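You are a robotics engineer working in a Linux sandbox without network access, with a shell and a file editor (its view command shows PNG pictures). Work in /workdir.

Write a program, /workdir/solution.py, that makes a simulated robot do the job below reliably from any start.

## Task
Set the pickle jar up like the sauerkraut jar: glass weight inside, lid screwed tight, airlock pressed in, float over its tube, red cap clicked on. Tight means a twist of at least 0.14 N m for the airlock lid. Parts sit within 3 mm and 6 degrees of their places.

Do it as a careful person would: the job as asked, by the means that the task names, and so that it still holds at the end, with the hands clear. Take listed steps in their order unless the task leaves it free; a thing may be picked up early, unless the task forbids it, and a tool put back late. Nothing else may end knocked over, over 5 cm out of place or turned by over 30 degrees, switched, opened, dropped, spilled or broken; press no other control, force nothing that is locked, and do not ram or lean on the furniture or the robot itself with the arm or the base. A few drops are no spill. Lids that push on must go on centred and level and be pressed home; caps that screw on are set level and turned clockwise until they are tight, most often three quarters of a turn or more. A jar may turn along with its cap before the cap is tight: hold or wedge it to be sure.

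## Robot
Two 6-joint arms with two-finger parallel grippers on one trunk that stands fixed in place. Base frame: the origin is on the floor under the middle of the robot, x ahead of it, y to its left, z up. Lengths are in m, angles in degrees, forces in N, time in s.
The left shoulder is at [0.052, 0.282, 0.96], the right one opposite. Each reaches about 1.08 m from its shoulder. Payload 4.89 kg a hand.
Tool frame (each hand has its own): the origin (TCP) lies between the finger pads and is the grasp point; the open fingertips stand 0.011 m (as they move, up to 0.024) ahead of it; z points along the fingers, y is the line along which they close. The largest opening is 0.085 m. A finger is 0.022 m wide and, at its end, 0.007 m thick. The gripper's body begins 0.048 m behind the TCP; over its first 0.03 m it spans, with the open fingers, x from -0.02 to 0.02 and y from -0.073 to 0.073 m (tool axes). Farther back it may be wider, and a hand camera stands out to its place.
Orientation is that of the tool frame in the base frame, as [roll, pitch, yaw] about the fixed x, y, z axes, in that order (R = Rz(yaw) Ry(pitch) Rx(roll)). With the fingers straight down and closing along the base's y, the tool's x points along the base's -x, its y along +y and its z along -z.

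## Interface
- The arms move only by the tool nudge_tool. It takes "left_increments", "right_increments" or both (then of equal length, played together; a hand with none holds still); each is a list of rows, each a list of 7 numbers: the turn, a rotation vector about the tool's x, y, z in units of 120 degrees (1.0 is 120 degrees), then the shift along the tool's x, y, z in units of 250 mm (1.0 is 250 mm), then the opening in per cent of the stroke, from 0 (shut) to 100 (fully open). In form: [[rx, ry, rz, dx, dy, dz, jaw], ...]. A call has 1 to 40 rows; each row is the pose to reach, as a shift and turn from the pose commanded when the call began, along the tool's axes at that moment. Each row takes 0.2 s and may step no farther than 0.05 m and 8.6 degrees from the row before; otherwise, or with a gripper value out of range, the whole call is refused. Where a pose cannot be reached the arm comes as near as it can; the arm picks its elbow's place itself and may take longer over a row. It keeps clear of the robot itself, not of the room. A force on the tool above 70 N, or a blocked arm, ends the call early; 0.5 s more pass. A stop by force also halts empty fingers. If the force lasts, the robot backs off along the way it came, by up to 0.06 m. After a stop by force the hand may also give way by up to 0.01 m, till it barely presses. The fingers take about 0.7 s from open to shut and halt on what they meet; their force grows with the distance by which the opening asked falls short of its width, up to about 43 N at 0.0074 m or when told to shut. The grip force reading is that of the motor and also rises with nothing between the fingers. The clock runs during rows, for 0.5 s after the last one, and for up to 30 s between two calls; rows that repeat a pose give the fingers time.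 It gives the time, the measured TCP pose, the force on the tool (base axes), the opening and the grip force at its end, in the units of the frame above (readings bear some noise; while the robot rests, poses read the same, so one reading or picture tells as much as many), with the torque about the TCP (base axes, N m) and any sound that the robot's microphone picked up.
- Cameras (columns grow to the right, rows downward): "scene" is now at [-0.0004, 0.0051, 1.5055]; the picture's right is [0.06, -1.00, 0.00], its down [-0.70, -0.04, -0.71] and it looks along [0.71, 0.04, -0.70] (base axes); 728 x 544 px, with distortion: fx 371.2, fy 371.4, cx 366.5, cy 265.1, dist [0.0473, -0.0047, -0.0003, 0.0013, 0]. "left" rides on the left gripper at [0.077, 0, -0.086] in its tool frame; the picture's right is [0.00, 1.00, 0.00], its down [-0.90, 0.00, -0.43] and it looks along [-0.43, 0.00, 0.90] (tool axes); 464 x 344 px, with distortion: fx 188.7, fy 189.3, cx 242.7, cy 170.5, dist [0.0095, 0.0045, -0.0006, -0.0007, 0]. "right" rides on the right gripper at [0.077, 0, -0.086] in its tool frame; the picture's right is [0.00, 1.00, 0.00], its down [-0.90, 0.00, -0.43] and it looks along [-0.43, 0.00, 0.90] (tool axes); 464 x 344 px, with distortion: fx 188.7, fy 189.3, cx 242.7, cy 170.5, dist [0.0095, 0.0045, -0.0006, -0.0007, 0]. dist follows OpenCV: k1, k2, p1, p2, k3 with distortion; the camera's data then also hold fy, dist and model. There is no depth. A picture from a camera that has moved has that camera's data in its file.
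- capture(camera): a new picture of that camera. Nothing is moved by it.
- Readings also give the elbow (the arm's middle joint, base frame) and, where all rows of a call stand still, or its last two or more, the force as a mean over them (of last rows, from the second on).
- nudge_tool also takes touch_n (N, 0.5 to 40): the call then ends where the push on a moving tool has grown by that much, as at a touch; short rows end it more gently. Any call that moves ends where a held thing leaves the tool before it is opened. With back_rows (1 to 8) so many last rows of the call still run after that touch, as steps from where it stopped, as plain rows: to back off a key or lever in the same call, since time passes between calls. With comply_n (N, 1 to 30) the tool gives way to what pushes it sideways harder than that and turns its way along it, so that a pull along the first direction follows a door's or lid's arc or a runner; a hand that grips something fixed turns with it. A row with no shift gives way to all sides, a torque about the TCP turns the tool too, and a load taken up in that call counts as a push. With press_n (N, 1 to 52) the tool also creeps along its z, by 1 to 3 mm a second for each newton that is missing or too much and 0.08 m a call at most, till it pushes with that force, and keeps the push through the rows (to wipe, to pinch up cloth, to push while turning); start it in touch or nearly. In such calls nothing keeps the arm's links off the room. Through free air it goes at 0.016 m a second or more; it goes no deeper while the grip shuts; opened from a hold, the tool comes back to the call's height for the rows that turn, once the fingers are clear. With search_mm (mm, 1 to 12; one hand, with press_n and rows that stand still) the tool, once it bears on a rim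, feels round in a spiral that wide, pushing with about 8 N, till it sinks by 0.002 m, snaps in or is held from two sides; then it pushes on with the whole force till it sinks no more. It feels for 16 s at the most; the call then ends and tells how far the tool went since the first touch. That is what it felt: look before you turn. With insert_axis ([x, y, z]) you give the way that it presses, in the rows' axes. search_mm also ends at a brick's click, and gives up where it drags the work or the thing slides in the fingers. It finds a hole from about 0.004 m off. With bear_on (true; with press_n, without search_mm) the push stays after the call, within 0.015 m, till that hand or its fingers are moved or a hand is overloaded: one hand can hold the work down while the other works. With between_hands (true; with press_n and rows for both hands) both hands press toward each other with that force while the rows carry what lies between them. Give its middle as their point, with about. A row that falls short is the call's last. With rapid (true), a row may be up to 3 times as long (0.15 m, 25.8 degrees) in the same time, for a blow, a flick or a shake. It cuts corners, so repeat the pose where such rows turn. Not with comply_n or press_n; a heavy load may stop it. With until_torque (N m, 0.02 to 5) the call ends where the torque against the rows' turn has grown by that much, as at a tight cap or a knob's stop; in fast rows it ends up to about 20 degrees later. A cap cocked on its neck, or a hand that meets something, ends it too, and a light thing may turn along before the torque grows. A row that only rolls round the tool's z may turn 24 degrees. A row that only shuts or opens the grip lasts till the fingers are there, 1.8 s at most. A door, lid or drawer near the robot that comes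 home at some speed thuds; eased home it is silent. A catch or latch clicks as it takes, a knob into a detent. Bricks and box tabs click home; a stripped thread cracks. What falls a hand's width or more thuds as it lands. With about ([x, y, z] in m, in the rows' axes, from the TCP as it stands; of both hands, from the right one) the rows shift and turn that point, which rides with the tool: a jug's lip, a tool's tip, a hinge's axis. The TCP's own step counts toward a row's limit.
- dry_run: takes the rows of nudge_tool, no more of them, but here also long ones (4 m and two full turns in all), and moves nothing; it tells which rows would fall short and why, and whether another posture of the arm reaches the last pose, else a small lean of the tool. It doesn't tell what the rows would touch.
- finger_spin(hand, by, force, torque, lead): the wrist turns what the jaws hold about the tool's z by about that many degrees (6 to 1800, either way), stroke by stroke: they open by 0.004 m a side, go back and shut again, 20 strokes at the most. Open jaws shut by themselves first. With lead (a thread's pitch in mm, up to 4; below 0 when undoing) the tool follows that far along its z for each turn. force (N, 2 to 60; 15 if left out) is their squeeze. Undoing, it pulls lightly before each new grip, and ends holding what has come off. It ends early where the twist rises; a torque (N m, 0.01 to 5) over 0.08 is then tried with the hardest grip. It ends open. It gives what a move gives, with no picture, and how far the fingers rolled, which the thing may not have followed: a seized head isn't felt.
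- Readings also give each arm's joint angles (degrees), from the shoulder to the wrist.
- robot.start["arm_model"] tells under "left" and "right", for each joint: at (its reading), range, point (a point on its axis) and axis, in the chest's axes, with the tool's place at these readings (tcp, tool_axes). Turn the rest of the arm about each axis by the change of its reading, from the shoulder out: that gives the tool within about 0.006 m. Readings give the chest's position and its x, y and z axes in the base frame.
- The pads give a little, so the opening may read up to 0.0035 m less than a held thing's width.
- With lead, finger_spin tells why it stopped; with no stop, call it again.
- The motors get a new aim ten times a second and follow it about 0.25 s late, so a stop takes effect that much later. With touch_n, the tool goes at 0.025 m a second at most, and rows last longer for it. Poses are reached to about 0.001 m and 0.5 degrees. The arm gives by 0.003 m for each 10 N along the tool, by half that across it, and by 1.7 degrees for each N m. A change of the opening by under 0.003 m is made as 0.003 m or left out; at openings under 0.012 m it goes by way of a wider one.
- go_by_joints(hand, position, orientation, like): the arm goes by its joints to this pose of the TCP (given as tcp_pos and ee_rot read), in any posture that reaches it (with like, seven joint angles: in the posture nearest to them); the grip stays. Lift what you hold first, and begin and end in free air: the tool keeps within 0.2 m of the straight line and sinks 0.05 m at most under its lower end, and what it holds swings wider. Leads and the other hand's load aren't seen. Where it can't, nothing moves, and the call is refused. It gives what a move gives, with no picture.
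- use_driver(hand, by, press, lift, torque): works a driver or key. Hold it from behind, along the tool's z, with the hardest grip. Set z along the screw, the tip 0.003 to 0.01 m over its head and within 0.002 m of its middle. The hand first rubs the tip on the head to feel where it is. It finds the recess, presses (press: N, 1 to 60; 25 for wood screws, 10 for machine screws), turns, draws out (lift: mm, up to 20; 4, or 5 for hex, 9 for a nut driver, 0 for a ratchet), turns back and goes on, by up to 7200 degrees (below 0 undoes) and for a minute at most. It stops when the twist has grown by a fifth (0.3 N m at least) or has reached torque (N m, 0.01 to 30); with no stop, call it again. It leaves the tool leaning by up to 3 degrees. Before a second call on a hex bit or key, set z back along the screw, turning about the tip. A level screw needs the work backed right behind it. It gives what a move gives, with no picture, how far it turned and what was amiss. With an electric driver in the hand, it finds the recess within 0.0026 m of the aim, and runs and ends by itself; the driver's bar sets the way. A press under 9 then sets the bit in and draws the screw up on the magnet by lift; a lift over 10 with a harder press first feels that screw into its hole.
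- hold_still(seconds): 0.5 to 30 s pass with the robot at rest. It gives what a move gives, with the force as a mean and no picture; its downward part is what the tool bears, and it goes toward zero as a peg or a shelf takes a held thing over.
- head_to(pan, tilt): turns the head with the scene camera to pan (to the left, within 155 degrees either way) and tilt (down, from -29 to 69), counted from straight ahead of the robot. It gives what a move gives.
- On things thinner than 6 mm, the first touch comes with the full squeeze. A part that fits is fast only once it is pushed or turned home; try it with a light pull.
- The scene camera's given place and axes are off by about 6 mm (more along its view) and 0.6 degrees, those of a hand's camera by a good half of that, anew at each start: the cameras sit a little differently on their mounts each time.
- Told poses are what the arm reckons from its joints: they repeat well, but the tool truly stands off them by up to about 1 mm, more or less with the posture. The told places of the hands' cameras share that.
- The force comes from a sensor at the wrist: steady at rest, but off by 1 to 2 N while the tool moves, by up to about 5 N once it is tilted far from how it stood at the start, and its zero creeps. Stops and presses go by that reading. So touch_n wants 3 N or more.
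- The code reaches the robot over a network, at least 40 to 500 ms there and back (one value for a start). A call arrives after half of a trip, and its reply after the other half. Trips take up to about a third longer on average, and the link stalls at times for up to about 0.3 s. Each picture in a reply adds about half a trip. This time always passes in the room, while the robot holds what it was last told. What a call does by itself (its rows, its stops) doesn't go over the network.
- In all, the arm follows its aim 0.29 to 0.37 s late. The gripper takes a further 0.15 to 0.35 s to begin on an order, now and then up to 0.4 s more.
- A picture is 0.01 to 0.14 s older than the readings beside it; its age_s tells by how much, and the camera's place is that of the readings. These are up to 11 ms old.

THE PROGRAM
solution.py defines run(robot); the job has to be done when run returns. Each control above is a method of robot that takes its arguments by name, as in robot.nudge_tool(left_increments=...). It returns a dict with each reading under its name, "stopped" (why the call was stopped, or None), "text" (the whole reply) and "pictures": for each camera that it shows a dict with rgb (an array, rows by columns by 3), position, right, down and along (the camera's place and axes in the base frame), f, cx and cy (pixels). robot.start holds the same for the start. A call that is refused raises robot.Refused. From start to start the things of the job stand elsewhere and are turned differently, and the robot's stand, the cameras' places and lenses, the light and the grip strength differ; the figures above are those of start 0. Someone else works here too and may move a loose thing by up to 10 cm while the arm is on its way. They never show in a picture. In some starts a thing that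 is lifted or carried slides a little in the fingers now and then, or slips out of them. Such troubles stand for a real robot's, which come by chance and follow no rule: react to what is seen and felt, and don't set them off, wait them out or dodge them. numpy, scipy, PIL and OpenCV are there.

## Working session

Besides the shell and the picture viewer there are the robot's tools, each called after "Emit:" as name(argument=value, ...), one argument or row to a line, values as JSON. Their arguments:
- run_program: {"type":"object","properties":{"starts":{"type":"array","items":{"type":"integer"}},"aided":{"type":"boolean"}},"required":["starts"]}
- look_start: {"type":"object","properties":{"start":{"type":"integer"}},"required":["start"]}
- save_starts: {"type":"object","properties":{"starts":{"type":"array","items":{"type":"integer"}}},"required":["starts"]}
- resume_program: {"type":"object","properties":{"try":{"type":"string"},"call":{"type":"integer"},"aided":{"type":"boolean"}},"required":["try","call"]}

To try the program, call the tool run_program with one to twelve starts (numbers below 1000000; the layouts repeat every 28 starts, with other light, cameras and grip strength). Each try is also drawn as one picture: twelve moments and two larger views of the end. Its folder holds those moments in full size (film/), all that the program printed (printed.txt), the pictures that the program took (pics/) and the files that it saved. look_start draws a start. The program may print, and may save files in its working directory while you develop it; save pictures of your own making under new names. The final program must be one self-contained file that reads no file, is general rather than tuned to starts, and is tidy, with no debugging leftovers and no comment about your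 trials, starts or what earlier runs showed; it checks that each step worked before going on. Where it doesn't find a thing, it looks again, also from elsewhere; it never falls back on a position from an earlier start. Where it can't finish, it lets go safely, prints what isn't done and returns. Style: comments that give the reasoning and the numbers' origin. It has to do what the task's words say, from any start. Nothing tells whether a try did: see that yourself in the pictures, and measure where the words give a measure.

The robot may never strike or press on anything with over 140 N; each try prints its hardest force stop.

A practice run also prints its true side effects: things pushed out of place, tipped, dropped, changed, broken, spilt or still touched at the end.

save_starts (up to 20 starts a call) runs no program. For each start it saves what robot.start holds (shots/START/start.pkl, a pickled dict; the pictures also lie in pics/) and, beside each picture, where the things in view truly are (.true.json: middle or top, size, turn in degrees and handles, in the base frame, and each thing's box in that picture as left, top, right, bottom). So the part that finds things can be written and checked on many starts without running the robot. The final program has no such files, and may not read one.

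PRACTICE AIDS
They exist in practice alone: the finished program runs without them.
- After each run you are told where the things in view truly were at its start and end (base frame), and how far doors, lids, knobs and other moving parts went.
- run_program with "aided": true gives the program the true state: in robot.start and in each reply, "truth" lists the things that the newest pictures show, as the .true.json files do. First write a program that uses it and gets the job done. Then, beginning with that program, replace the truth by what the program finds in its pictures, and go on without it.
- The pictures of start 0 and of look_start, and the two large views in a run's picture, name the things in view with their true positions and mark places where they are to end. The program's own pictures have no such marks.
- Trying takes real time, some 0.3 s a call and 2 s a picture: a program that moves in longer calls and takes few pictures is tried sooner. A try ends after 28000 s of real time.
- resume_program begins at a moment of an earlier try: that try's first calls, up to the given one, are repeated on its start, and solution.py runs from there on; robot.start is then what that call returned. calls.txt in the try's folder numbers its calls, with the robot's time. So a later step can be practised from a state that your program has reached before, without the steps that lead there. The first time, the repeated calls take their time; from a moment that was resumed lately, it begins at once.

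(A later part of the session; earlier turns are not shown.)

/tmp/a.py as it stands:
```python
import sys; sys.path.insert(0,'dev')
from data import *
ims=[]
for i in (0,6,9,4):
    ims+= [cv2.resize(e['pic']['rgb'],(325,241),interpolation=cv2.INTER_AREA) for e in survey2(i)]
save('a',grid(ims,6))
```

```bash
cd /workdir && ls -la src dev && wc -l src/*.py && cat src/10_geometry.py src/20_arm.py
```

```text
dev:
total 120
drwxr-xr-x  2 agent agent 4096 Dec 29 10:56 .
drwxr-xr-x 10 agent agent 4096 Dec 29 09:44 ..
-rw-r--r--  1 agent agent 5811 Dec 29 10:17 aided.py
-rw-r--r--  1 agent agent 4287 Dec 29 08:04 base.py
-rw-r--r--  1 agent agent  739 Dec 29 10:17 brief.py
-rw-r--r--  1 agent agent 4558 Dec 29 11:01 data.py
-rw-r--r--  1 agent agent 1462 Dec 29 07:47 e1.py
-rw-r--r--  1 agent agent 1626 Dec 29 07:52 e2.py
-rw-r--r--  1 agent agent 1477 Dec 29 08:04 e3.py
-rw-r--r--  1 agent agent 1498 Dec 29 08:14 e4.py
-rw-r--r--  1 agent agent  970 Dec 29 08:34 e5.py
-rw-r--r--  1 agent agent 1300 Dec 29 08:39 e6.py
-rw-r--r--  1 agent agent 1022 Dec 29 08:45 e7.py
-rw-r--r--  1 agent agent 2317 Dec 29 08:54 e8.py
-rw-r--r--  1 agent agent 2126 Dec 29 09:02 e9.py
-rw-r--r--  1 agent agent 2893 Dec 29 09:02 exp.py
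-rw-r--r--  1 agent agent 4067 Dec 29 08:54 fixed.py
-rw-r--r--  1 agent agent 1987 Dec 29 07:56 meas.py
-rw-r--r--  1 agent agent  701 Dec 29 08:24 survey.py
-rw-r--r--  1 agent agent  634 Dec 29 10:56 survey2.py
-rw-r--r--  1 agent agent 2232 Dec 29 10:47 t_close.py
-rw-r--r--  1 agent agent 1090 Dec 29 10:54 t_find.py
-rw-r--r--  1 agent agent 1868 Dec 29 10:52 t_held.py
-rw-r--r--  1 agent agent 1650 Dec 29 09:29 t_plan.py
-rw-r--r--  1 agent agent 1569 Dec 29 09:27 t_relay.py
-rw-r--r--  1 agent agent 2823 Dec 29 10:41 t_rims.py
-rw-r--r--  1 agent agent 2172 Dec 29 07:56 tools.py

src:
total 84
drwxr-xr-x  2 agent agent  4096 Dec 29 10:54 .
drwxr-xr-x 10 agent agent  4096 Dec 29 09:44 ..
-rw-r--r--  1 agent agent  6547 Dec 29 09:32 10_geometry.py
-rw-r--r--  1 agent agent  5667 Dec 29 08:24 20_arm.py
-rw-r--r--  1 agent agent 13298 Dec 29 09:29 30_plan.py
-rw-r--r--  1 agent agent  5391 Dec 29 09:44 40_hand.py
-rw-r--r--  1 agent agent  3198 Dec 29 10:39 50_views.py
-rw-r--r--  1 agent agent 11490 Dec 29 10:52 55_fit.py
-rw-r--r--  1 agent agent  6337 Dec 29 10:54 60_find.py
-rw-r--r--  1 agent agent 11849 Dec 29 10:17 70_job.py
  168 src/10_geometry.py
  106 src/20_arm.py
  257 src/30_plan.py
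  121 src/40_hand.py
   63 src/50_views.py
  209 src/55_fit.py
  127 src/60_find.py
  264 src/70_job.py
 1315 total
"""Sets the pickle jar up like the sauerkraut jar: weight, lid, airlock, float, cap.

Every part is a solid of revolution of known size. The hand cameras find the parts by
colour and place them by fitting their outlines; a small planner picks hand, grip and way
from a model of the arms and of all that stands on the table. Lengths are in m, angles in
degrees, forces in N; places are in the robot's base frame unless a comment says otherwise.
"""
import heapq
import math
import re

import cv2
import numpy as np
from scipy.spatial.transform import Rotation

UP = np.array([0.0, 0.0, 1.0])
TABLE = 0.74  # height of the table top


class Trouble(Exception):
    """A step did not work; it may be tried again after a new look."""


# ---------------------------------------------------------------- geometry

def norm(v):
    return np.linalg.norm(v, axis=-1)


def unit(v):
    return v / np.maximum(norm(v), 1e-12)[..., None]


def dot(a, b):
    return np.sum(a * b, axis=-1)


def turned(R, v):
    """R v, for stacks of rotations and vectors."""
    return np.sum(R * np.asarray(v)[..., None, :], axis=-1)


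def spin(vector):
    """The rotation about a vector by its length in degrees."""
    return Rotation.from_rotvec(vector, degrees=True).as_matrix()


def angle_between(a, b):
    return math.degrees(math.acos(np.clip(dot(a, b), -1, 1)))


def attitude(yaw, tilt):
    """Tool axes whose fingers close level and lean from straight down towards the heading yaw.

    With a positive tilt the hand's camera hangs below the gripper, with a negative one above.
    """
    yaw, tilt = np.broadcast_arrays(np.radians(yaw), np.radians(tilt))
    y = np.stack([-np.sin(yaw), np.cos(yaw), 0 * yaw], -1)
    z = np.stack([np.sin(tilt) * np.cos(yaw), np.sin(tilt) * np.sin(yaw), -np.cos(tilt)], -1)
    return np.stack([np.cross(y, z), y, z], -1)


def frame(axis, x=(1.0, 0.0, 0.0)):
    """Axes whose z is the given axis and whose x lies as near to the given x as it can."""
    y = unit(np.cross(axis, x))
    return np.stack([np.cross(y, axis), y, axis], -1)


# ---------------------------------------------------------------- the things

# Outer shapes as stacked cylinders (radius, from, to) along each thing's axis, measured in
# close pictures of the parts. The lid's wings count as a cylinder as wide as they reach.
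SHAPES = {
    "jar": [(0.041, 0.0, 0.110), (0.034, 0.110, 0.126)],
    "weight": [(0.027, 0.0, 0.010), (0.009, 0.010, 0.028)],
    "lid": [(0.037, 0.0, 0.018), (0.029, 0.018, 0.033)],
    "airlock": [(0.0175, 0.017, 0.086), (0.005, 0.0, 0.017)],
    "float": [(0.0115, 0.0, 0.047)],
    "cap": [(0.0205, 0.0, 0.012)],
    "sauerkraut": [(0.041, 0.0, 0.146), (0.0205, 0.146, 0.217)],
    "idle hand": [(0.11, -0.02, 0.40)],  # round the other gripper, its camera and its wrist
}
JAR_MOUTH = 0.030  # inner radius of the jar's neck
STEM = 0.009  # width of the airlock's stem
BLOCK = np.array([0.070, 0.070, 0.028])  # the drying block
# The leaflet's stand: half depth and half width of its base plate, and the top edge (x, z) of
# the board that leans over the plate from its +x side.
STAND_DEPTH, STAND_WIDTH, STAND_TOP = 0.0965, 0.21, (-0.06, 0.265)

# Height of each part's lower end over the table once it is in its place, as on the
# sauerkraut jar; the weight lies on the pickles.
SEATS = {"weight": 0.094, "lid": 0.112, "airlock": 0.129, "float": 0.149, "cap": 0.205}


class Thing:
    """A thing with the middle of its lower end at origin; the z of its axes is its own up."""

    def __init__(self, kind, origin, axes=np.eye(3)):
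        self.kind, self.origin, self.axes = kind, np.array(origin, float), np.array(axes, float)

    @property
    def axis(self):
        return self.axes[:, 2]

    @property
    def lying(self):
        return abs(self.axis[2]) < 0.5

    @property
    def heading(self):
        """Where its top points while it lies on its side."""
        return math.degrees(math.atan2(self.axis[1], self.axis[0]))

    @property
    def length(self):
        return max(top for _, _, top in SHAPES[self.kind]) if self.kind in SHAPES else 0.0

    @property
    def middle(self):
        return self.origin + self.axis * self.length / 2

    def moved(self, spot, turn=0.0):
        """The thing turned about the vertical and with its middle over another spot (x, y)."""
        R = spin(turn * UP)
        return Thing(self.kind, [*spot[:2], self.middle[2]] + R @ (self.origin - self.middle), R @ self.axes)

    def carried(self, p, R):
        """The thing in the base frame, if it is given in the frame of a tool at p, R."""
        return Thing(self.kind, p + R @ self.origin, R @ self.axes)

    def seen_from(self, p, R):
        """The thing in the frame of a tool at p, R."""
        return Thing(self.kind, R.T @ (self.origin - p), R.T @ self.axes)

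    def distance(self, points):
        """How far points are outside the thing; never more than they truly are."""
        x, y, z = np.moveaxis((points - self.origin) @ self.axes, -1, 0)
        if self.kind == "block":
            return outside(abs(x) - BLOCK[0] / 2, abs(y) - BLOCK[1] / 2, z - BLOCK[2])
        if self.kind == "stand":
            top_x, top_z = STAND_TOP
            slopes = []
            for side in (-1, 1):
                run = STAND_DEPTH - side * top_x
                slopes.append(((side * x - STAND_DEPTH) * top_z + z * run) / math.hypot(top_z, run))
            return outside(np.maximum(np.maximum(*slopes), z - top_z), abs(y) - STAND_WIDTH)
        r = np.hypot(x, y)
        solid = np.min([outside(r - radius, np.maximum(low - z, z - high))
                        for radius, low, high in SHAPES[self.kind]], axis=0)
        if self.kind == "jar":  # open down to the pickles
            return np.maximum(solid, np.minimum(JAR_MOUTH - r, z - SEATS["weight"]))
        return solid

    def spheres(self):
        """Points on the thing's rims, as spheres (x, y, z, radius) without size."""
        t = np.radians(np.arange(0, 360, 30))
        rims = [np.stack([radius * np.cos(t), radius * np.sin(t), z + 0 * t], -1)
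                for radius, low, high in SHAPES[self.kind] for z in (low, high)]
        points = self.origin + np.concatenate(rims) @ self.axes.T
        return np.concatenate([points, np.zeros((len(points), 1))], -1)


def outside(*excesses):
    """Signed distance to a box-like body, from how far a point exceeds each pair of its faces."""
    return (np.sqrt(sum(np.maximum(e, 0) ** 2 for e in excesses))
            + np.minimum(np.max(excesses, axis=0), 0))


# ---------------------------------------------------------------- the arms' model

# From robot.start["arm_model"], for the right arm; the left one is its mirror image.
ARM_BASE = np.array([0.06, -0.42, 0.96])
UPPER_ARM, FOREARM, WRIST_LINK, TOOL_LENGTH = 0.425, 0.392, 0.100, 0.242
SHOULDER_OFFSET, FOREARM_OFFSET, WRIST_OFFSET = 0.138, 0.007, 0.134  # beside the arm's plane
# Joint ranges to plan in: a few degrees inside the true ones, and clear of the stretched elbow
# and the stretched wrist, where small moves of the tool take large moves of the joints.
JOINT_LOW = np.array([-40.0, -60.0, 12.0, -20.0, 20.0, -171.0])
JOINT_HIGH = np.array([80.0, 108.0, 150.0, 230.0, 160.0, 171.0])
MIRROR = {"right": np.ones(3), "left": np.array([1.0, -1.0, 1.0])}
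FULLY_OPEN = 0.085
PAD = 0.011  # half the width of a finger pad


def joints_for(side, p, R):
    """Joint angles (elbow up, as at the start) for tool poses; NaN where there are none."""
    m = MIRROR[side]
    x, z = R[..., 0] * m, R[..., 2] * m
    wrist = p * m - TOOL_LENGTH * z - ARM_BASE
    with np.errstate(invalid="ignore"):
        pan = np.arctan2(wrist[..., 1], wrist[..., 0]) - np.arcsin(WRIST_OFFSET / norm(wrist[..., :2]))
        ahead = np.stack([np.cos(pan), np.sin(pan), 0 * pan], -1)
        pitch = np.arctan2(-dot(z, ahead), -z[..., 2])
        link = np.cos(pitch)[..., None] * ahead - np.sin(pitch)[..., None] * UP
        reach = wrist - WRIST_LINK * link
        out, rise = dot(reach, ahead), reach[..., 2]
        elbow = np.arccos((out**2 + rise**2 - UPPER_ARM**2 - FOREARM**2) / (2 * UPPER_ARM * FOREARM))
        lift = np.arctan2(out, rise) - np.arctan2(FOREARM * np.sin(elbow), UPPER_ARM + FOREARM * np.cos(elbow))
        swing = np.arccos(dot(z, np.cross(UP, ahead)))
        roll = np.arctan2(dot(np.cross(x, link), z), -dot(link, x))
    return np.degrees(np.stack(np.broadcast_arrays(pan, lift, elbow, lift + elbow - pitch, swing, roll), -1))


def in_range(q):
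    return np.all((q >= JOINT_LOW) & (q <= JOINT_HIGH), axis=-1)


def arm_pose(side, q):
    """Tool place, tool axes and the corners of the arm's links for joint angles."""
    pan, lift, elbow, bend, swing, roll = np.moveaxis(np.radians(q)[..., None], -2, 0)
    ahead = np.concatenate([np.cos(pan), np.sin(pan), 0 * pan], -1)
    beside = np.cross(UP, ahead)
    pitch = lift + elbow - bend
    link = np.cos(pitch) * ahead - np.sin(pitch) * UP
    z = np.cos(swing) * beside + np.sin(swing) * np.cross(beside, link)
    x = -np.cos(roll) * link - np.sin(roll) * np.cross(z, link)
    upper = UPPER_ARM * (np.sin(lift) * ahead + np.cos(lift) * UP)
    lower = upper + FOREARM * (np.sin(lift + elbow) * ahead + np.cos(lift + elbow) * UP)
    wrist = lower + WRIST_OFFSET * beside
    corners = [SHOULDER_OFFSET * beside, upper + SHOULDER_OFFSET * beside, upper + FOREARM_OFFSET * beside,
               lower + FOREARM_OFFSET * beside, wrist, wrist + WRIST_LINK * link]
    m = MIRROR[side]
    corners = (np.stack(corners, -2) + ARM_BASE) * m
    x, z = x * m, z * m
    return corners[..., -1, :] + TOOL_LENGTH * z, np.stack([x, np.cross(z, x), z], -1), corners


def arm_spheres(side, q):
    """Spheres (x, y, z, radius) round the links; the joint housings reach past the corners."""
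    corners = arm_pose(side, q)[2]
    spheres = []
    for link, radius, shares in ((0, 0.062, np.linspace(0.2, 1, 7)), (1, 0.066, (-0.1, 0.5, 1.0)),
                                 (2, 0.046, np.linspace(0.1, 0.9, 8)), (3, 0.046, (-0.12, 0.15, 0.5)),
                                 (4, 0.046, (-0.2, 0.15, 0.5))):
        a, b = corners[..., link, None, :], corners[..., link + 1, None, :]
        centres = a + np.array(shares)[:, None] * (b - a)
        spheres.append(np.concatenate([centres, np.full(centres.shape[:-1] + (1,), radius)], -1))
    return np.concatenate(spheres, -2)


def fingertip(gap):
    """How far the fingertips stand ahead of the TCP: they swing on links 57.5 mm long."""
    return math.sqrt(0.0575**2 - (gap / 2 - 0.0055) ** 2) - 0.033


def pad_spheres(gap):
    """Points on the two finger pads in the tool frame, as spheres without size."""
    return np.array([(x, side * (gap / 2 + y), fingertip(gap) - z, 0.0) for side in (-1, 1)
                     for x in np.linspace(-PAD, PAD, 5) for y in (0.0, 0.008) for z in (0.0, 0.012, 0.028)])


def hand_spheres(gap):
    """Spheres round the rest of the hand in the tool frame: knuckles, body, plug and camera."""
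    half, tip = gap / 2, fingertip(gap)
    knuckle = [(0.007, half + 0.012, tip - 0.040, 0.008), (0.007, half + 0.024, tip - 0.051, 0.009),
               (0.006, half / 2 + 0.041, tip - 0.072, 0.010), (0.006, 0.060, -0.080, 0.012),
               (0.013, half / 2 + 0.011, tip / 2 - 0.062, 0.007)]
    spheres = [(i * x, j * y, z, r) for x, y, z, r in knuckle for i in (-1, 1) for j in (-1, 1)]
    spheres += [(0, 0, z, 0.044) for z in (-0.100, -0.130, -0.160, -0.190, -0.225, -0.260)]
    return np.array(spheres + [(0.083, 0, -0.098, 0.022), (0.056, 0, -0.113, 0.014), (-0.044, 0, -0.102, 0.022)])


def placed(spheres, p, R):
    """Spheres of the tool frame in the base frame, for each tool pose."""
    centres = p[..., None, :] + spheres[:, :3] @ np.swapaxes(R, -1, -2)
    return np.concatenate([centres, np.broadcast_to(spheres[:, 3:], centres.shape[:-1] + (1,))], -1)


def room_for(spheres, things, floor=TABLE):
    """The least distance from each set of spheres to the things and to the table top."""
    centres, radii = spheres[..., :3], spheres[..., 3]
    gaps = [centres[..., 2] - floor] + [thing.distance(centres) for thing in things]
    return np.min(np.min(gaps, axis=0) - radii, axis=-1)
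```

```bash
cd /workdir && cat src/30_plan.py src/40_hand.py
```

```text
# ---------------------------------------------------------------- planning

# For each part: its width where it is held, and the lowest level on it that a finger may reach
# while it stands upright. That is over the weight's disc, over the table for lid and cap, and
# high on the float so that most of it can go into the airlock before it is let go.
HOLDS = {"weight": (0.018, 0.013), "lid": (0.074, 0.003), "airlock": (0.035, 0.045),
         "float": (0.023, 0.034), "cap": (0.041, 0.0015)}
# Height over the table of the rim that each part has to pass on its way to its seat.
RIMS = {"weight": 0.126, "lid": 0.126, "airlock": 0.146, "float": 0.215, "cap": 0.214}
FLOAT_DROP = 0.184  # the float is let go here: over the tube's end, the fingers 3 mm over the rim
HOVER = 0.020  # a part waits this far over its rim for a last look
LOOK_HEIGHT = 0.055  # the open hand waits this far over its grip for a last look
RELEASE = 0.008  # how much wider than a part the fingers open to let it go
HEADINGS = np.arange(-180.0, 180.0, 10.0)


class Grip:
    """One way to take a part: hand, tool pose, the part's width there and the opening on the way."""

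    def __init__(self, side, p, R, width, opening, thing, cost):
        self.side, self.p, self.R, self.width, self.opening = side, p, R, width, opening
        self.thing, self.held, self.cost = thing, thing.seen_from(p, R), cost

    def onto(self, thing):
        """The tool pose of the same grip on the part at another place on the table."""
        turn = spin((thing.heading - self.thing.heading) * UP) if thing.lying else np.eye(3)
        return thing.middle + turn @ (self.p - self.thing.middle), turn @ self.R


def tilt_for(held):
    """The tool's tilt at which the part that it holds stands upright."""
    return math.degrees(math.atan2(-held.axis[0], -held.axis[2]))


def corner_drop(tilt):
    """How far a pad's lowest corner lies under the middle of its square end."""
    return PAD * (abs(math.cos(math.radians(tilt))) + abs(math.sin(math.radians(tilt))))


def pose_costs(side, p, R, gap, things, rises, own=()):
    """What it costs to go straight down onto each tool pose; infinite where it can't be done.

    The pads need 1.5 mm beside other things and the hand 6 mm, as places are known to about
    1 mm; the links need 12 mm, as their model is rough. More room than that is cheaper, and so
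    are a bent elbow and a bent wrist. The things in own are those that the pads work on.
    """
    raised = p[:, None] + np.array(rises)[:, None] * UP
    q = joints_for(side, raised, R[:, None])
    costs = np.full(len(p), np.inf)
    ok = in_range(q).all(-1)
    if not ok.any():
        return costs
    raised, q, R = raised[ok], q[ok], R[ok, None]
    pads = room_for(placed(pad_spheres(gap), raised, R), things, floor=-np.inf).min(-1) - 0.0015
    hand = placed(hand_spheres(gap), raised, R)
    body = np.minimum(room_for(hand, things) - 0.006, room_for(hand, own, floor=-np.inf) + 0.002).min(-1)
    links = room_for(arm_spheres(side, q), [*things, *own]).min(-1) - 0.012
    cost = (3 * np.exp(-pads / 0.003) + 1.5 * np.exp(-body / 0.006) + 1.5 * np.exp(-links / 0.012)
            + np.exp(-(q[..., 2].min(-1) - JOINT_LOW[2]) / 10) + (abs(q[:, 0, 4] - 90) / 70) ** 2
            + 0.3 * (q[:, 0, 5] / 170) ** 2)
    costs[ok] = np.where(np.min([pads, body, links], axis=0) > 0, cost, np.inf)
    return costs


def upright_grips(thing, tilt, headings=HEADINGS):
    """Tool poses that take a standing part as low as the fingers may.

    The part's axis runs through the middle of the pads' square ends, which gives a long line
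    of contact at any tilt.
    """
    width, lowest = HOLDS[thing.kind]
    R = attitude(headings, tilt)
    return thing.origin + (lowest + corner_drop(tilt)) * UP - (fingertip(width) - PAD) * R[..., 2], R


def lying_grips(thing, tilt, level, width):
    """Tool poses that take a part on its side at a level of its axis, rolled a little if need be."""
    R = frame(thing.axis, UP) @ attitude(np.array([0, 10, -10, 20, -20]) + (180 if tilt > 0 else 0), tilt)
    p = thing.origin + level * thing.axis - (fingertip(width) - PAD) * R[..., 2]
    outward = -unit(R[..., 2] - dot(R[..., 2], thing.axis)[:, None] * thing.axis)
    low = placed(pad_spheres(width + 0.006), p, R)[..., 2].min(-1)
    shift = np.maximum(TABLE + 0.0025 - low, 0) / outward[:, 2]
    keep = shift < 0.007  # farther out, the pads would miss the part's widest line
    return (p + shift[:, None] * outward)[keep], R[keep]


def grip_families(thing, to_seat):
    """Width and tool poses of each way to hold a part, be it to seat it or only to move it."""
    width, lowest = HOLDS[thing.kind]
    if not thing.lying:
        return [(width, *upright_grips(thing, tilt)) for tilt in (0, 12, -12, 24, -24, 36, -36, -48)]
    families = []
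    for tilt in (sign * t for t in ((40, 50, 60, 75, 90) if to_seat else (60, 75, 90, 105, 120)) for sign in (1, -1)):
        if thing.kind != "airlock":
            holds = [(lowest + corner_drop(tilt) if to_seat else thing.length / 2, width)]
        elif to_seat:
            holds = [(level, width) for level in (0.040, 0.050, 0.060, 0.070, 0.078)]
        else:  # hard by the drying block, only an end or the stem can be got at
            holds = [(level, width) for level in (0.022, 0.035, 0.050, 0.065, 0.080)]
            holds.append((0.013 - corner_drop(tilt), STEM))
        families += [(across, *lying_grips(thing, tilt, level, across)) for level, across in holds]
    return families


def grips(thing, side, things, to_seat):
    """The cheapest grip of each family for one hand."""
    for width, p, R in grip_families(thing, to_seat):
        options = []
        # Narrower jaws fit between things but leave less room for error about the part.
        for play, dearer in ((0.016, 0.0), (0.010, 0.3), (0.006, 1.0)):
            opening = min(width + play, FULLY_OPEN)
            costs = pose_costs(side, p, R, opening, things, (0, 0.015, 0.035, LOOK_HEIGHT), [thing])
            costs += dearer + 4 * abs(R[:, 2, 1]) + 0.6 * (R[:, 2, 2] + 1)
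            if np.isfinite(costs).any():
                best = np.argmin(costs)
                options.append(Grip(side, p[best], R[best], width, opening, thing, costs[best]))
        if options:
            grip = min(options, key=lambda option: option.cost)
            if thing.kind == "airlock":  # held near its middle, it pivots least in the fingers
                grip.cost += min(1.0, ((grip.held.origin @ grip.held.axis + 0.045) / 0.03) ** 2)
            yield grip


def seat_pose(held, origin, heading):
    """Tool poses at which the held part stands upright with its lower end at origin."""
    R = attitude(heading, tilt_for(held))
    return origin - R @ held.origin, R


def split_stack(jar, things):
    """The things that are not on the jar's axis, and those that are."""
    stack = [thing for thing in things if norm((thing.origin - jar.origin)[:2]) < 0.01]
    return [thing for thing in things if thing not in stack], stack


def seat_costs(held, side, jar, things):
    """What it costs to bring the held part down onto the jar, for each of HEADINGS."""
    kind, tilt = held.kind, tilt_for(held)
    if abs(tilt) > 95:
        return np.full(len(HEADINGS), np.inf)
    lowest = FLOAT_DROP if kind == "float" else SEATS[kind]
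    travel = RIMS[kind] + HOVER - lowest
    p, R = seat_pose(held, jar.origin + lowest * UP, HEADINGS)
    others, stack = split_stack(jar, things)
    costs = pose_costs(side, p, R, HOLDS[kind][0] + RELEASE, others, (0, travel / 2, travel + 0.01), stack)
    return costs + (tilt / 70) ** 2


def best_transfer(thing, jar, around):
    """The cheapest grip from which the same hand can seat the part, or None.

    around holds, for each side, the other things that are in that hand's way.
    """
    options = [grip for side in MIRROR for grip in grips(thing, side, around[side], True)]
    for grip in options:
        grip.cost += seat_costs(grip.held, grip.side, jar, around[grip.side]).min()
    return min((grip for grip in options if np.isfinite(grip.cost)), key=lambda grip: grip.cost, default=None)


def best_move(grip, spots, jar, around):
    """Where to lay a part down again so that it can be taken well; spots are free, the best first."""
    best, least = None, np.inf
    for spot in spots:
        for turn in (0, 45, -45, 90, -90, 135, -135, 180) if grip.thing.lying else (0,):
            there = grip.thing.moved(spot, turn)
            p, R = grip.onto(there)
            cost = pose_costs(grip.side, p[None], R[None], grip.opening, around[grip.side], (0, LOOK_HEIGHT))[0]
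            onward = best_transfer(there, jar, around) if cost < least else None
            if onward and cost + onward.cost < least:
                best, least = there, cost + onward.cost
        if least < 2.0:  # as good as a part that lies well from the start
            break
    return best, least


def best_stroke(lid, around):
    """Hand, tilt and first and last heading of the longest easy clockwise turn of the lid on the jar."""
    best, most = None, -np.inf
    for side in MIRROR:
        others, stack = split_stack(lid, around[side])
        for tilt in (0, 12, -12, 24, -24):
            p, R = upright_grips(lid, tilt, HEADINGS[::-1])
            easy = pose_costs(side, p, R, FULLY_OPEN, others, (-0.006, 0.02, 0.04), stack) < 2.5
            roll = joints_for(side, p, R)[:, 5]
            for first in np.flatnonzero(easy):
                run = (first + np.arange(len(easy))) % len(easy)
                jumps = np.abs(np.diff(roll[run], prepend=roll[first])) > 45  # the wrist's stop
                sweep = 10 * (np.argmax(np.append(~easy[run] | jumps, True)) - 1)
                if sweep >= 30 and min(sweep, 240) - 4 * abs(tilt) > most:
                    heading = HEADINGS[::-1][first]
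                    best, most = (side, tilt, heading, heading - sweep), min(sweep, 240) - 4 * abs(tilt)
    if best is None:
        raise Trouble("neither hand has room to turn the lid")
    return best


def leg(side, start, end, step):
    """Tool poses from start to end: a straight line, turning as the joints would, eased at both ends."""
    (p0, R0), (p1, R1) = start, end
    q0, q1 = joints_for(side, p0, R0), joints_for(side, p1, R1)
    axes = arm_pose(side, q0 + np.linspace(0, 1, 9)[:, None] * (q1 - q0))[1]
    turn = np.degrees((Rotation.from_matrix(axes[1:]) * Rotation.from_matrix(axes[:-1]).inv()).magnitude())
    # Easing makes the middle 1.5 times as fast as the mean; a row may turn 8.6 degrees.
    count = max(2, math.ceil(1.5 * max(norm(p1 - p0) / step, 8 * turn.max() / 7.5)))
    t = np.arange(1, count + 1)[:, None] / count
    t = t * t * (3 - 2 * t)
    return p0 + t * (p1 - p0), arm_pose(side, q0 + t * (q1 - q0))[1]


def route(side, start, goal, gap, things, held=None):
    """The corners of the shortest clear way from start to goal, through raised and drawn-in poses."""
    tool = np.concatenate([pad_spheres(gap), hand_spheres(gap)] + ([held.spheres()] if held else []))

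    def room(p, R):
        q = joints_for(side, p, R)
        clear = np.minimum(room_for(placed(tool, p, R), things), room_for(arm_spheres(side, q), things))
        return q, np.where(np.isnan(clear), -1.0, clear)

    nodes = [start, goal]
    for p, R in (start, goal):
        inward = unit((ARM_BASE * MIRROR[side] - p) * [1, 1, 0])
        nodes += [(p + rise * UP + pull * inward, R) for rise in (0, 0.04, 0.09, 0.15, 0.22, 0.30)
                  for pull in (0, 0.07, 0.16, 0.28) if rise or pull]
    q, clear = room(np.array([p for p, _ in nodes]), np.array([R for _, R in nodes]))
    usable = [0, 1] + [i for i in range(2, len(nodes)) if in_range(q[i]) and clear[i] > 0.015]
    if np.isnan(q[:2]).any():
        raise Trouble("the hand can't reach there")

    def passable(a, b):
        p, R = leg(side, nodes[a], nodes[b], 0.02)
        along, free = room(p, R)
        # 20 mm of room on the way, but less near an end that is itself close to something.
        need = np.minimum(0.02, np.min([clear[i] - 0.002 + 0.25 * norm(p - nodes[i][0]) for i in (0, 1)], axis=0))
        slack = np.array([3, 3, 8, 3, 8, 3])
        return (np.all((along > np.minimum(JOINT_LOW - slack, q[0] - 1)) & (along < np.maximum(JOINT_HIGH + slack, q[0] + 1)))
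                and abs(np.diff(along, axis=0)).max() < 25 and np.all(free >= need))

    # Dijkstra's search, which checks a leg only when it is about to use it. Each corner costs
    # a little, and a part is carried low and by a short way, in case it should slip.
    queue, before = [(0.0, 0, 0)], {}
    while queue:
        cost, node, parent = heapq.heappop(queue)
        if node in before or (node and not passable(parent, node)):
            continue
        before[node] = parent
        if node == 1:
            way = [1]
            while before[way[0]]:
                way.insert(0, before[way[0]])
            return [nodes[i] for i in way]
        for other in usable:
            if other not in before:
                length = norm(nodes[other][0] - nodes[node][0]) + 0.0003 * abs(q[other] - q[node]).max()
                heapq.heappush(queue, (cost + length + 0.02, other, node))
    raise Trouble("there is no clear way for the hand")


# ---------------------------------------------------------------- the hands

class Hand:
    """One arm: its latest readings, the part it holds (in the tool frame) and its basic moves."""

    def __init__(self, robot, side):
        self.robot, self.side = robot, side
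        self.held, self.width, self.snapped = None, 0.0, False
        self.read(robot.start)
        self.opening = min(self.gap, FULLY_OPEN)
        self.unloaded = self.force, self.torque

    def read(self, reply):
        self.p = np.array(reply[self.side + "_tcp_pos"])
        self.R = Rotation.from_euler("xyz", reply[self.side + "_ee_rot"], degrees=True).as_matrix()
        self.force = np.array(reply[self.side + "_wrist_force"])
        self.torque = np.array(reply[self.side + "_wrist_torque"])
        self.gap = reply[self.side + "_finger_gap"]

    @property
    def part(self):
        """The held part in the base frame."""
        return self.held.carried(self.p, self.R)

    @property
    def push(self):
        """The force with which the tool bears down, since tare."""
        return self.force[2] - self.unloaded[0][2]

    def twist(self, centre):
        """The torque against a clockwise turn about the vertical through centre, since tare."""
        force, torque = self.force - self.unloaded[0], self.torque - self.unloaded[1]
        return (torque + np.cross(self.p - centre, force))[2]

    def tare(self):
        """Takes the wrist's zero, which changes with the tool's tilt and with time."""
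        self.wait()
        self.unloaded = self.force, self.torque

    def follow(self, places, axes, **options):
        """Plays tool poses as rows. Tells whether a stop asked for in options ended them."""
        places, axes = np.array(places), np.array(axes)
        while len(places):
            turns = Rotation.from_matrix(self.R.T @ axes[:40]).as_rotvec(degrees=True)
            # A rotation vector wraps round at 180 degrees, so such a turn takes two calls.
            count = np.argmax(np.append(norm(turns) > 170, True))
            rows = np.column_stack([turns[:count] / 120, (places[:count] - self.p) @ self.R / 0.25,
                                    np.full(count, 100 * self.opening / FULLY_OPEN)])
            reply = self.robot.nudge_tool(**{self.side + "_increments": rows.tolist()}, **options)
            self.read(reply)
            self.snapped |= bool(re.search(r"heard:.*(snap|click)", reply["text"]))
            stop = reply["stopped"]
            if self.held and self.gap < self.width - 0.005:
                raise Trouble(f"the {self.held.kind} left the fingers")
            if stop and "asked" in stop:
                return True
            if stop or "out of reach" in reply["text"]:
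                raise Trouble(stop or f"the {self.side} arm fell short")
            places, axes = places[count:], axes[count:]
        return False

    def line(self, p, R=None, step=0.015, **options):
        """Goes straight to a pose close by, in rows of at most step."""
        turn = np.zeros(3) if R is None else Rotation.from_matrix(R @ self.R.T).as_rotvec(degrees=True)
        count = max(1, math.ceil(max(norm(p - self.p) / step, norm(turn) / 5)))
        t = np.arange(1, count + 1)[:, None] / count
        return self.follow(self.p + t * (p - self.p), spin(t * turn) @ self.R, **options)

    def settle(self, p, R):
        """Goes to a pose close by and takes out most of what the arm misses it by."""
        for _ in range(3):
            self.line(p, R)
            if norm(p - self.p) < 0.0004 and abs(R - self.R).max() < 0.005:
                break

    def wait(self, rows=3):
        """Stands still, which also gives the force as a mean."""
        self.follow([self.p] * rows, [self.R] * rows)

    def jaws(self, opening):
        self.opening = opening
        self.wait()

    def travel(self, p, R, things):
        step = 0.025 if self.held else 0.045
        for corner in route(self.side, (self.p, self.R), (p, R), max(self.gap, self.opening), things, self.held):
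            self.follow(*leg(self.side, (self.p, self.R), corner, step))

    def lower(self, p, R):
        """Goes down to a pose until it touches something; 4 N is clear of the reading's error."""
        return self.line(p, R, step=0.003, touch_n=4)

    def press(self, most):
        """Bears down harder and harder until a snap is heard, the force is reached or the tool sinks on.

        The arm's give turns each 4 mm asked for into about 7 N, and a part that slides in the
        fingers can't run away under such steps.
        """
        self.snapped, start = False, self.p[2]
        for _ in range(14):
            if self.snapped or self.push > most or start - self.p[2] > 0.005:
                break
            self.follow([self.p - 0.004 * UP] * 3, [self.R] * 3)
        reached = self.push
        self.relieve()
        return reached

    def relieve(self):
        """Takes the push off, so that the tool won't jump when the fingers open."""
        for _ in range(8):
            if self.push < 2.5:
                break
            self.follow([self.p + 0.00045 * self.push * UP] * 3, [self.R] * 3)

    def let_go(self, rise=LOOK_HEIGHT):
        """Opens a little wider than the part and goes straight up."""
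        self.held = None
        self.jaws(min(self.width + RELEASE, FULLY_OPEN))
        self.line(self.p + rise * UP)
```

```bash
cd /workdir && cat src/70_job.py
```

```text
# ---------------------------------------------------------------- the job

PARK = np.array([0.42, -0.42, 1.12])  # of the right hand: out of the other's way and the head's view
DEAR = 2.6  # a transfer that costs more is too cramped; the part is laid down elsewhere first


def probes(spacing):
    """Level offsets on a hexagonal net, from the middle outward."""
    net = [spacing * np.array([i + j / 2, j * math.sqrt(3) / 2, 0]) for i in range(-2, 3) for j in range(-2, 3)
           if abs(i + j) <= 2]
    return sorted(net, key=lambda d: (round(norm(d) / spacing, 1), math.atan2(d[1], d[0])))


class Job:
    """What is known of the table, and the steps of the work."""

    def __init__(self, robot):
        self.robot = robot
        self.hands = {side: Hand(robot, side) for side in MIRROR}
        self.things = {}

    def around(self, *but):
        """For each hand, the things in its way."""
        things = [thing for kind, thing in self.things.items() if kind not in but]
        return {side: things + [Thing("idle hand", PARK * MIRROR[other])]
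                for side, other in (("left", "right"), ("right", "left"))}

    def park(self, hand):
        if norm(hand.p - PARK * MIRROR[hand.side]) > 0.01:
            hand.travel(PARK * MIRROR[hand.side], attitude(0, 0), list(self.things.values()))

    def turn_to(self, side):
        """One hand works at a time; the other is parked."""
        self.park(self.hands["left" if side == "right" else "right"])
        return self.hands[side]

    # ---- taking and laying down

    def take(self, kind, choose):
        """Picks a part up with the grip that choose() gives; None if it gives none."""
        for _ in range(4):
            grip = choose()
            if grip is None:
                return None
            hand = self.turn_to(grip.side)
            hand.opening = grip.opening
            hand.travel(grip.p + LOOK_HEIGHT * UP, grip.R, self.around()[grip.side])
            seen = self.look_at(hand, kind)
            if norm(seen.origin - grip.thing.origin) < 0.005 and angle_between(seen.axis, grip.thing.axis) < 6:
                break
        else:
            raise Trouble(f"the {kind} keeps moving")
        p, R = grip.onto(seen)
        hand.settle(p + (LOOK_HEIGHT - 0.005) * UP, R)
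        if hand.lower(p + 0.002 * UP, R):
            raise Trouble(f"the fingers met something on their way to the {kind}")
        hand.settle(p, R)
        self.close_on(hand, kind, grip.width)
        del self.things[kind]
        hand.line(hand.p + 0.03 * UP, step=0.008)
        self.look_in_hand(hand)
        return hand

    def close_on(self, hand, kind, width):
        hand.jaws(0)
        if abs(hand.gap - width) > 0.003:
            raise Trouble(f"the fingers did not close on the {kind}")
        hand.held, hand.width = self.things[kind].seen_from(hand.p, hand.R), hand.gap
        hand.held.origin[1] -= hand.held.middle[1]  # the fingers centre it between them

    def fetch(self, kind):
        """Takes a part so that it can be seated, after laying it down elsewhere if need be."""
        def to_seat():
            grip = best_transfer(self.things[kind], self.things["jar"], self.around(kind))
            return grip if grip and (grip.cost < DEAR or moves) else None

        for moves in range(3):
            hand = self.take(kind, to_seat)
            if hand:
                return hand
            self.move(kind)
        raise Trouble(f"the {kind} can't be taken so that it reaches the jar")

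    def move(self, kind):
        """Lays a part down at a free spot, turned so that it can be taken well."""
        chosen = []

        def to_move():
            thing, around = self.things[kind], self.around(kind)
            options = [grip for side in MIRROR for grip in grips(thing, side, around[side], False)]
            for grip in sorted(options, key=lambda option: option.cost)[:3]:
                there = best_move(grip, self.free_spots(thing), self.things["jar"], around)[0]
                if there:
                    chosen[:] = grip.onto(there)
                    return grip
            raise Trouble(f"there is no way to get at the {kind}")

        hand = self.take(kind, to_move)
        p, R = chosen
        hand.travel(p + 0.03 * UP, R, self.around()[hand.side])
        if not hand.lower(p - 0.006 * UP, R):
            raise Trouble(f"the {kind} did not meet the table")
        self.things[kind] = hand.part
        hand.let_go()
        self.look_at(hand, kind)

    # ---- seating

    def bring(self, hand):
        """Brings the held part over the jar. Gives the tool's pose for each height of the part."""
        kind = hand.held.kind
        for _ in range(4):
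            around = self.around()[hand.side]
            costs = seat_costs(hand.held, hand.side, self.things["jar"], around)
            if np.isinf(costs.min()):
                raise Trouble(f"the {kind} can't reach the jar as it is held")
            heading = HEADINGS[np.argmin(costs)]

            def pose(level, offset=0.0):
                return seat_pose(hand.held, self.things["jar"].origin + level * UP + offset, heading)

            hand.travel(*pose(RIMS[kind] + HOVER), around)
            self.look_over_jar(hand)
            p, R = pose(RIMS[kind] + HOVER)
            if norm(p - hand.p) < 0.004 and angle_between(R[:, 2], hand.R[:, 2]) < 3:
                hand.tare()
                return pose
        raise Trouble(f"the {kind} won't line up with the jar")

    def sink(self, hand, spacing):
        """Lowers the held part into its seat; where it lands on the rim, it tries close by.

        Lifting between the tries, rather than rubbing, keeps the jar from being dragged along.
        """
        kind = hand.held.kind
        pose = self.bring(hand)
        for offset in probes(spacing):
            hand.settle(*pose(RIMS[kind] + 0.003, offset))
            touched = hand.lower(*pose(SEATS[kind] - 0.006, offset))
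            level = hand.part.origin[2] - TABLE
            self.note(kind, offset, level)
            if level < RIMS[kind] - 0.004:
                if not touched or level > SEATS[kind] + 0.009:
                    raise Trouble(f"the {kind} does not rest in its seat")
                self.shift_jar(hand.part.origin)
                self.things[kind] = Thing(kind, self.things["jar"].origin + SEATS[kind] * UP)
                return
        raise Trouble(f"the {kind} finds no way in")

    def shift_jar(self, axis):
        """Notes that the jar, and all that is on it, stands on the vertical through a point."""
        for thing in split_stack(self.things["jar"], self.things.values())[1]:
            thing.origin[:2] = axis[:2]

    def put_weight(self):
        hand = self.fetch("weight")
        self.sink(hand, 0.003)
        hand.let_go()

    def put_lid(self):
        hand = self.fetch("lid")
        self.sink(hand, 0.0015)
        self.things["lid"].origin[2] = hand.part.origin[2]
        hand.let_go(0.04)

    def grip_lid(self):
        """Takes the lid on the jar by its rim. Gives the hand and how far it can turn from there."""
        side, tilt, first, last = best_stroke(self.things["lid"], self.around())
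        hand = self.turn_to(side)
        hand.opening = FULLY_OPEN
        p, R = upright_grips(self.things["lid"], tilt, first)
        hand.travel(p + 0.04 * UP, R, self.around()[side])
        p, R = upright_grips(self.look_at(hand, "lid"), tilt, first)
        hand.settle(p + 0.035 * UP, R)
        hand.tare()
        if hand.lower(p + 0.002 * UP, R):
            raise Trouble("the fingers met the lid")
        hand.settle(p, R)
        self.close_on(hand, "lid", HOLDS["lid"][0])
        return hand, first - last

    def screw_lid(self):
        """Turns the lid clockwise, stroke by stroke, until it resists with well over 0.14 N m.

        The thread runs with 0.04 N m and gets tight after about a turn and a quarter. Bearing
        down with 12 N wedges the jar on the table against about 0.3 N m; beyond that it turns
        along, which spares the thread. The twist is read at rest after each piece of a stroke,
        as a stop by torque would take it off before it could be read.
        """
        turned_by, push, twists = 0.0, 12.0, [0.0]
        while turned_by < 900:
            hand, sweep = self.grip_lid()
            centre, tight = hand.part.origin, False
            while sweep > 5 and not tight:
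                angles = np.arange(5.0, min(sweep, 60 if turned_by < 350 else 20) + 1, 5.0)
                turns = spin(-angles[:, None] * UP)
                hand.follow(centre + turns @ (hand.p - centre), turns @ hand.R,
                            press_n=push, insert_axis=(-UP @ hand.R).tolist())
                turned_by, sweep = turned_by + angles[-1], sweep - angles[-1]
                twists.append(hand.twist(centre))
                tight = twists[-1] > 0.22 or min(twists[-2:]) > 0.18  # the reading is good to 0.03 N m
                if min(twists[-2:]) > 0.10:  # the jar turns along too soon: wedge it harder
                    push = min(push + 4, 24)
                self.note("turn", turned_by, twists[-1], hand.push, hand.part.origin[2] - TABLE)
            hand.relieve()
            self.shift_jar(hand.part.origin)
            self.things["lid"].origin[2] = TABLE + max(SEATS["lid"], hand.part.origin[2] - TABLE)
            hand.let_go(0.04)
            if tight:
                return
        raise Trouble("the lid does not get tight")

    def press_home(self, hand, kind, opening):
        """Presses on a part's top with the fingertips; push fits take 45 N at the most."""
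        top, around = self.things[kind].origin + self.things[kind].length * UP, self.around()[hand.side]
        others, stack = split_stack(self.things["jar"], around)
        options = []
        for tilt in (0, 12, -12, 24, -24):
            R = attitude(HEADINGS, tilt)
            p = top - R @ [PAD * np.sign(tilt), 0, fingertip(opening)]  # the tips' lowest edge
            costs = pose_costs(hand.side, p, R, opening, others, (-0.003, 0.03), stack) + abs(tilt) / 20
            options.append((costs.min(), p[np.argmin(costs)], R[np.argmin(costs)]))
        cost, p, R = min(options, key=lambda option: option[0])
        if np.isinf(cost):
            raise Trouble(f"there is no room to press the {kind} home")
        hand.opening = opening
        hand.travel(p + 0.03 * UP, R, around)
        hand.settle(p + 0.012 * UP, R)
        hand.tare()
        touched = hand.lower(p - 0.004 * UP, R)
        reached = hand.press(48) if touched else 0.0
        home = abs(hand.p[2] - p[2]) < 0.003
        self.note("pressed", kind, touched, reached, hand.snapped, hand.p[2] - p[2])
        hand.line(hand.p + LOOK_HEIGHT * UP)
        if not (hand.snapped or (reached > 48 and home)):
            raise Trouble(f"the {kind} does not go home")

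    def put_airlock(self):
        hand = self.fetch("airlock")
        self.sink(hand, 0.002)
        self.note("press", hand.press(45), hand.snapped)
        hand.let_go()
        if not hand.snapped:
            self.press_home(hand, "airlock", 0.026)

    def put_float(self):
        hand = self.fetch("float")
        pose = self.bring(hand)
        hand.settle(*pose(RIMS["float"] + 0.003))
        if hand.lower(*pose(FLOAT_DROP)):
            raise Trouble("the float does not pass over the tube")
        self.things["float"] = Thing("float", self.things["jar"].origin + SEATS["float"] * UP)
        hand.let_go(0.04)
        self.look_at(hand, "float")

    def put_cap(self):
        hand = self.fetch("cap")
        self.sink(hand, 0.0011)
        self.note("press", hand.press(14), hand.snapped)  # the pads slide on the cap from about 28 N
        hand.let_go(0.03)
        if not hand.snapped:
            self.press_home(hand, "cap", 0.0)
```

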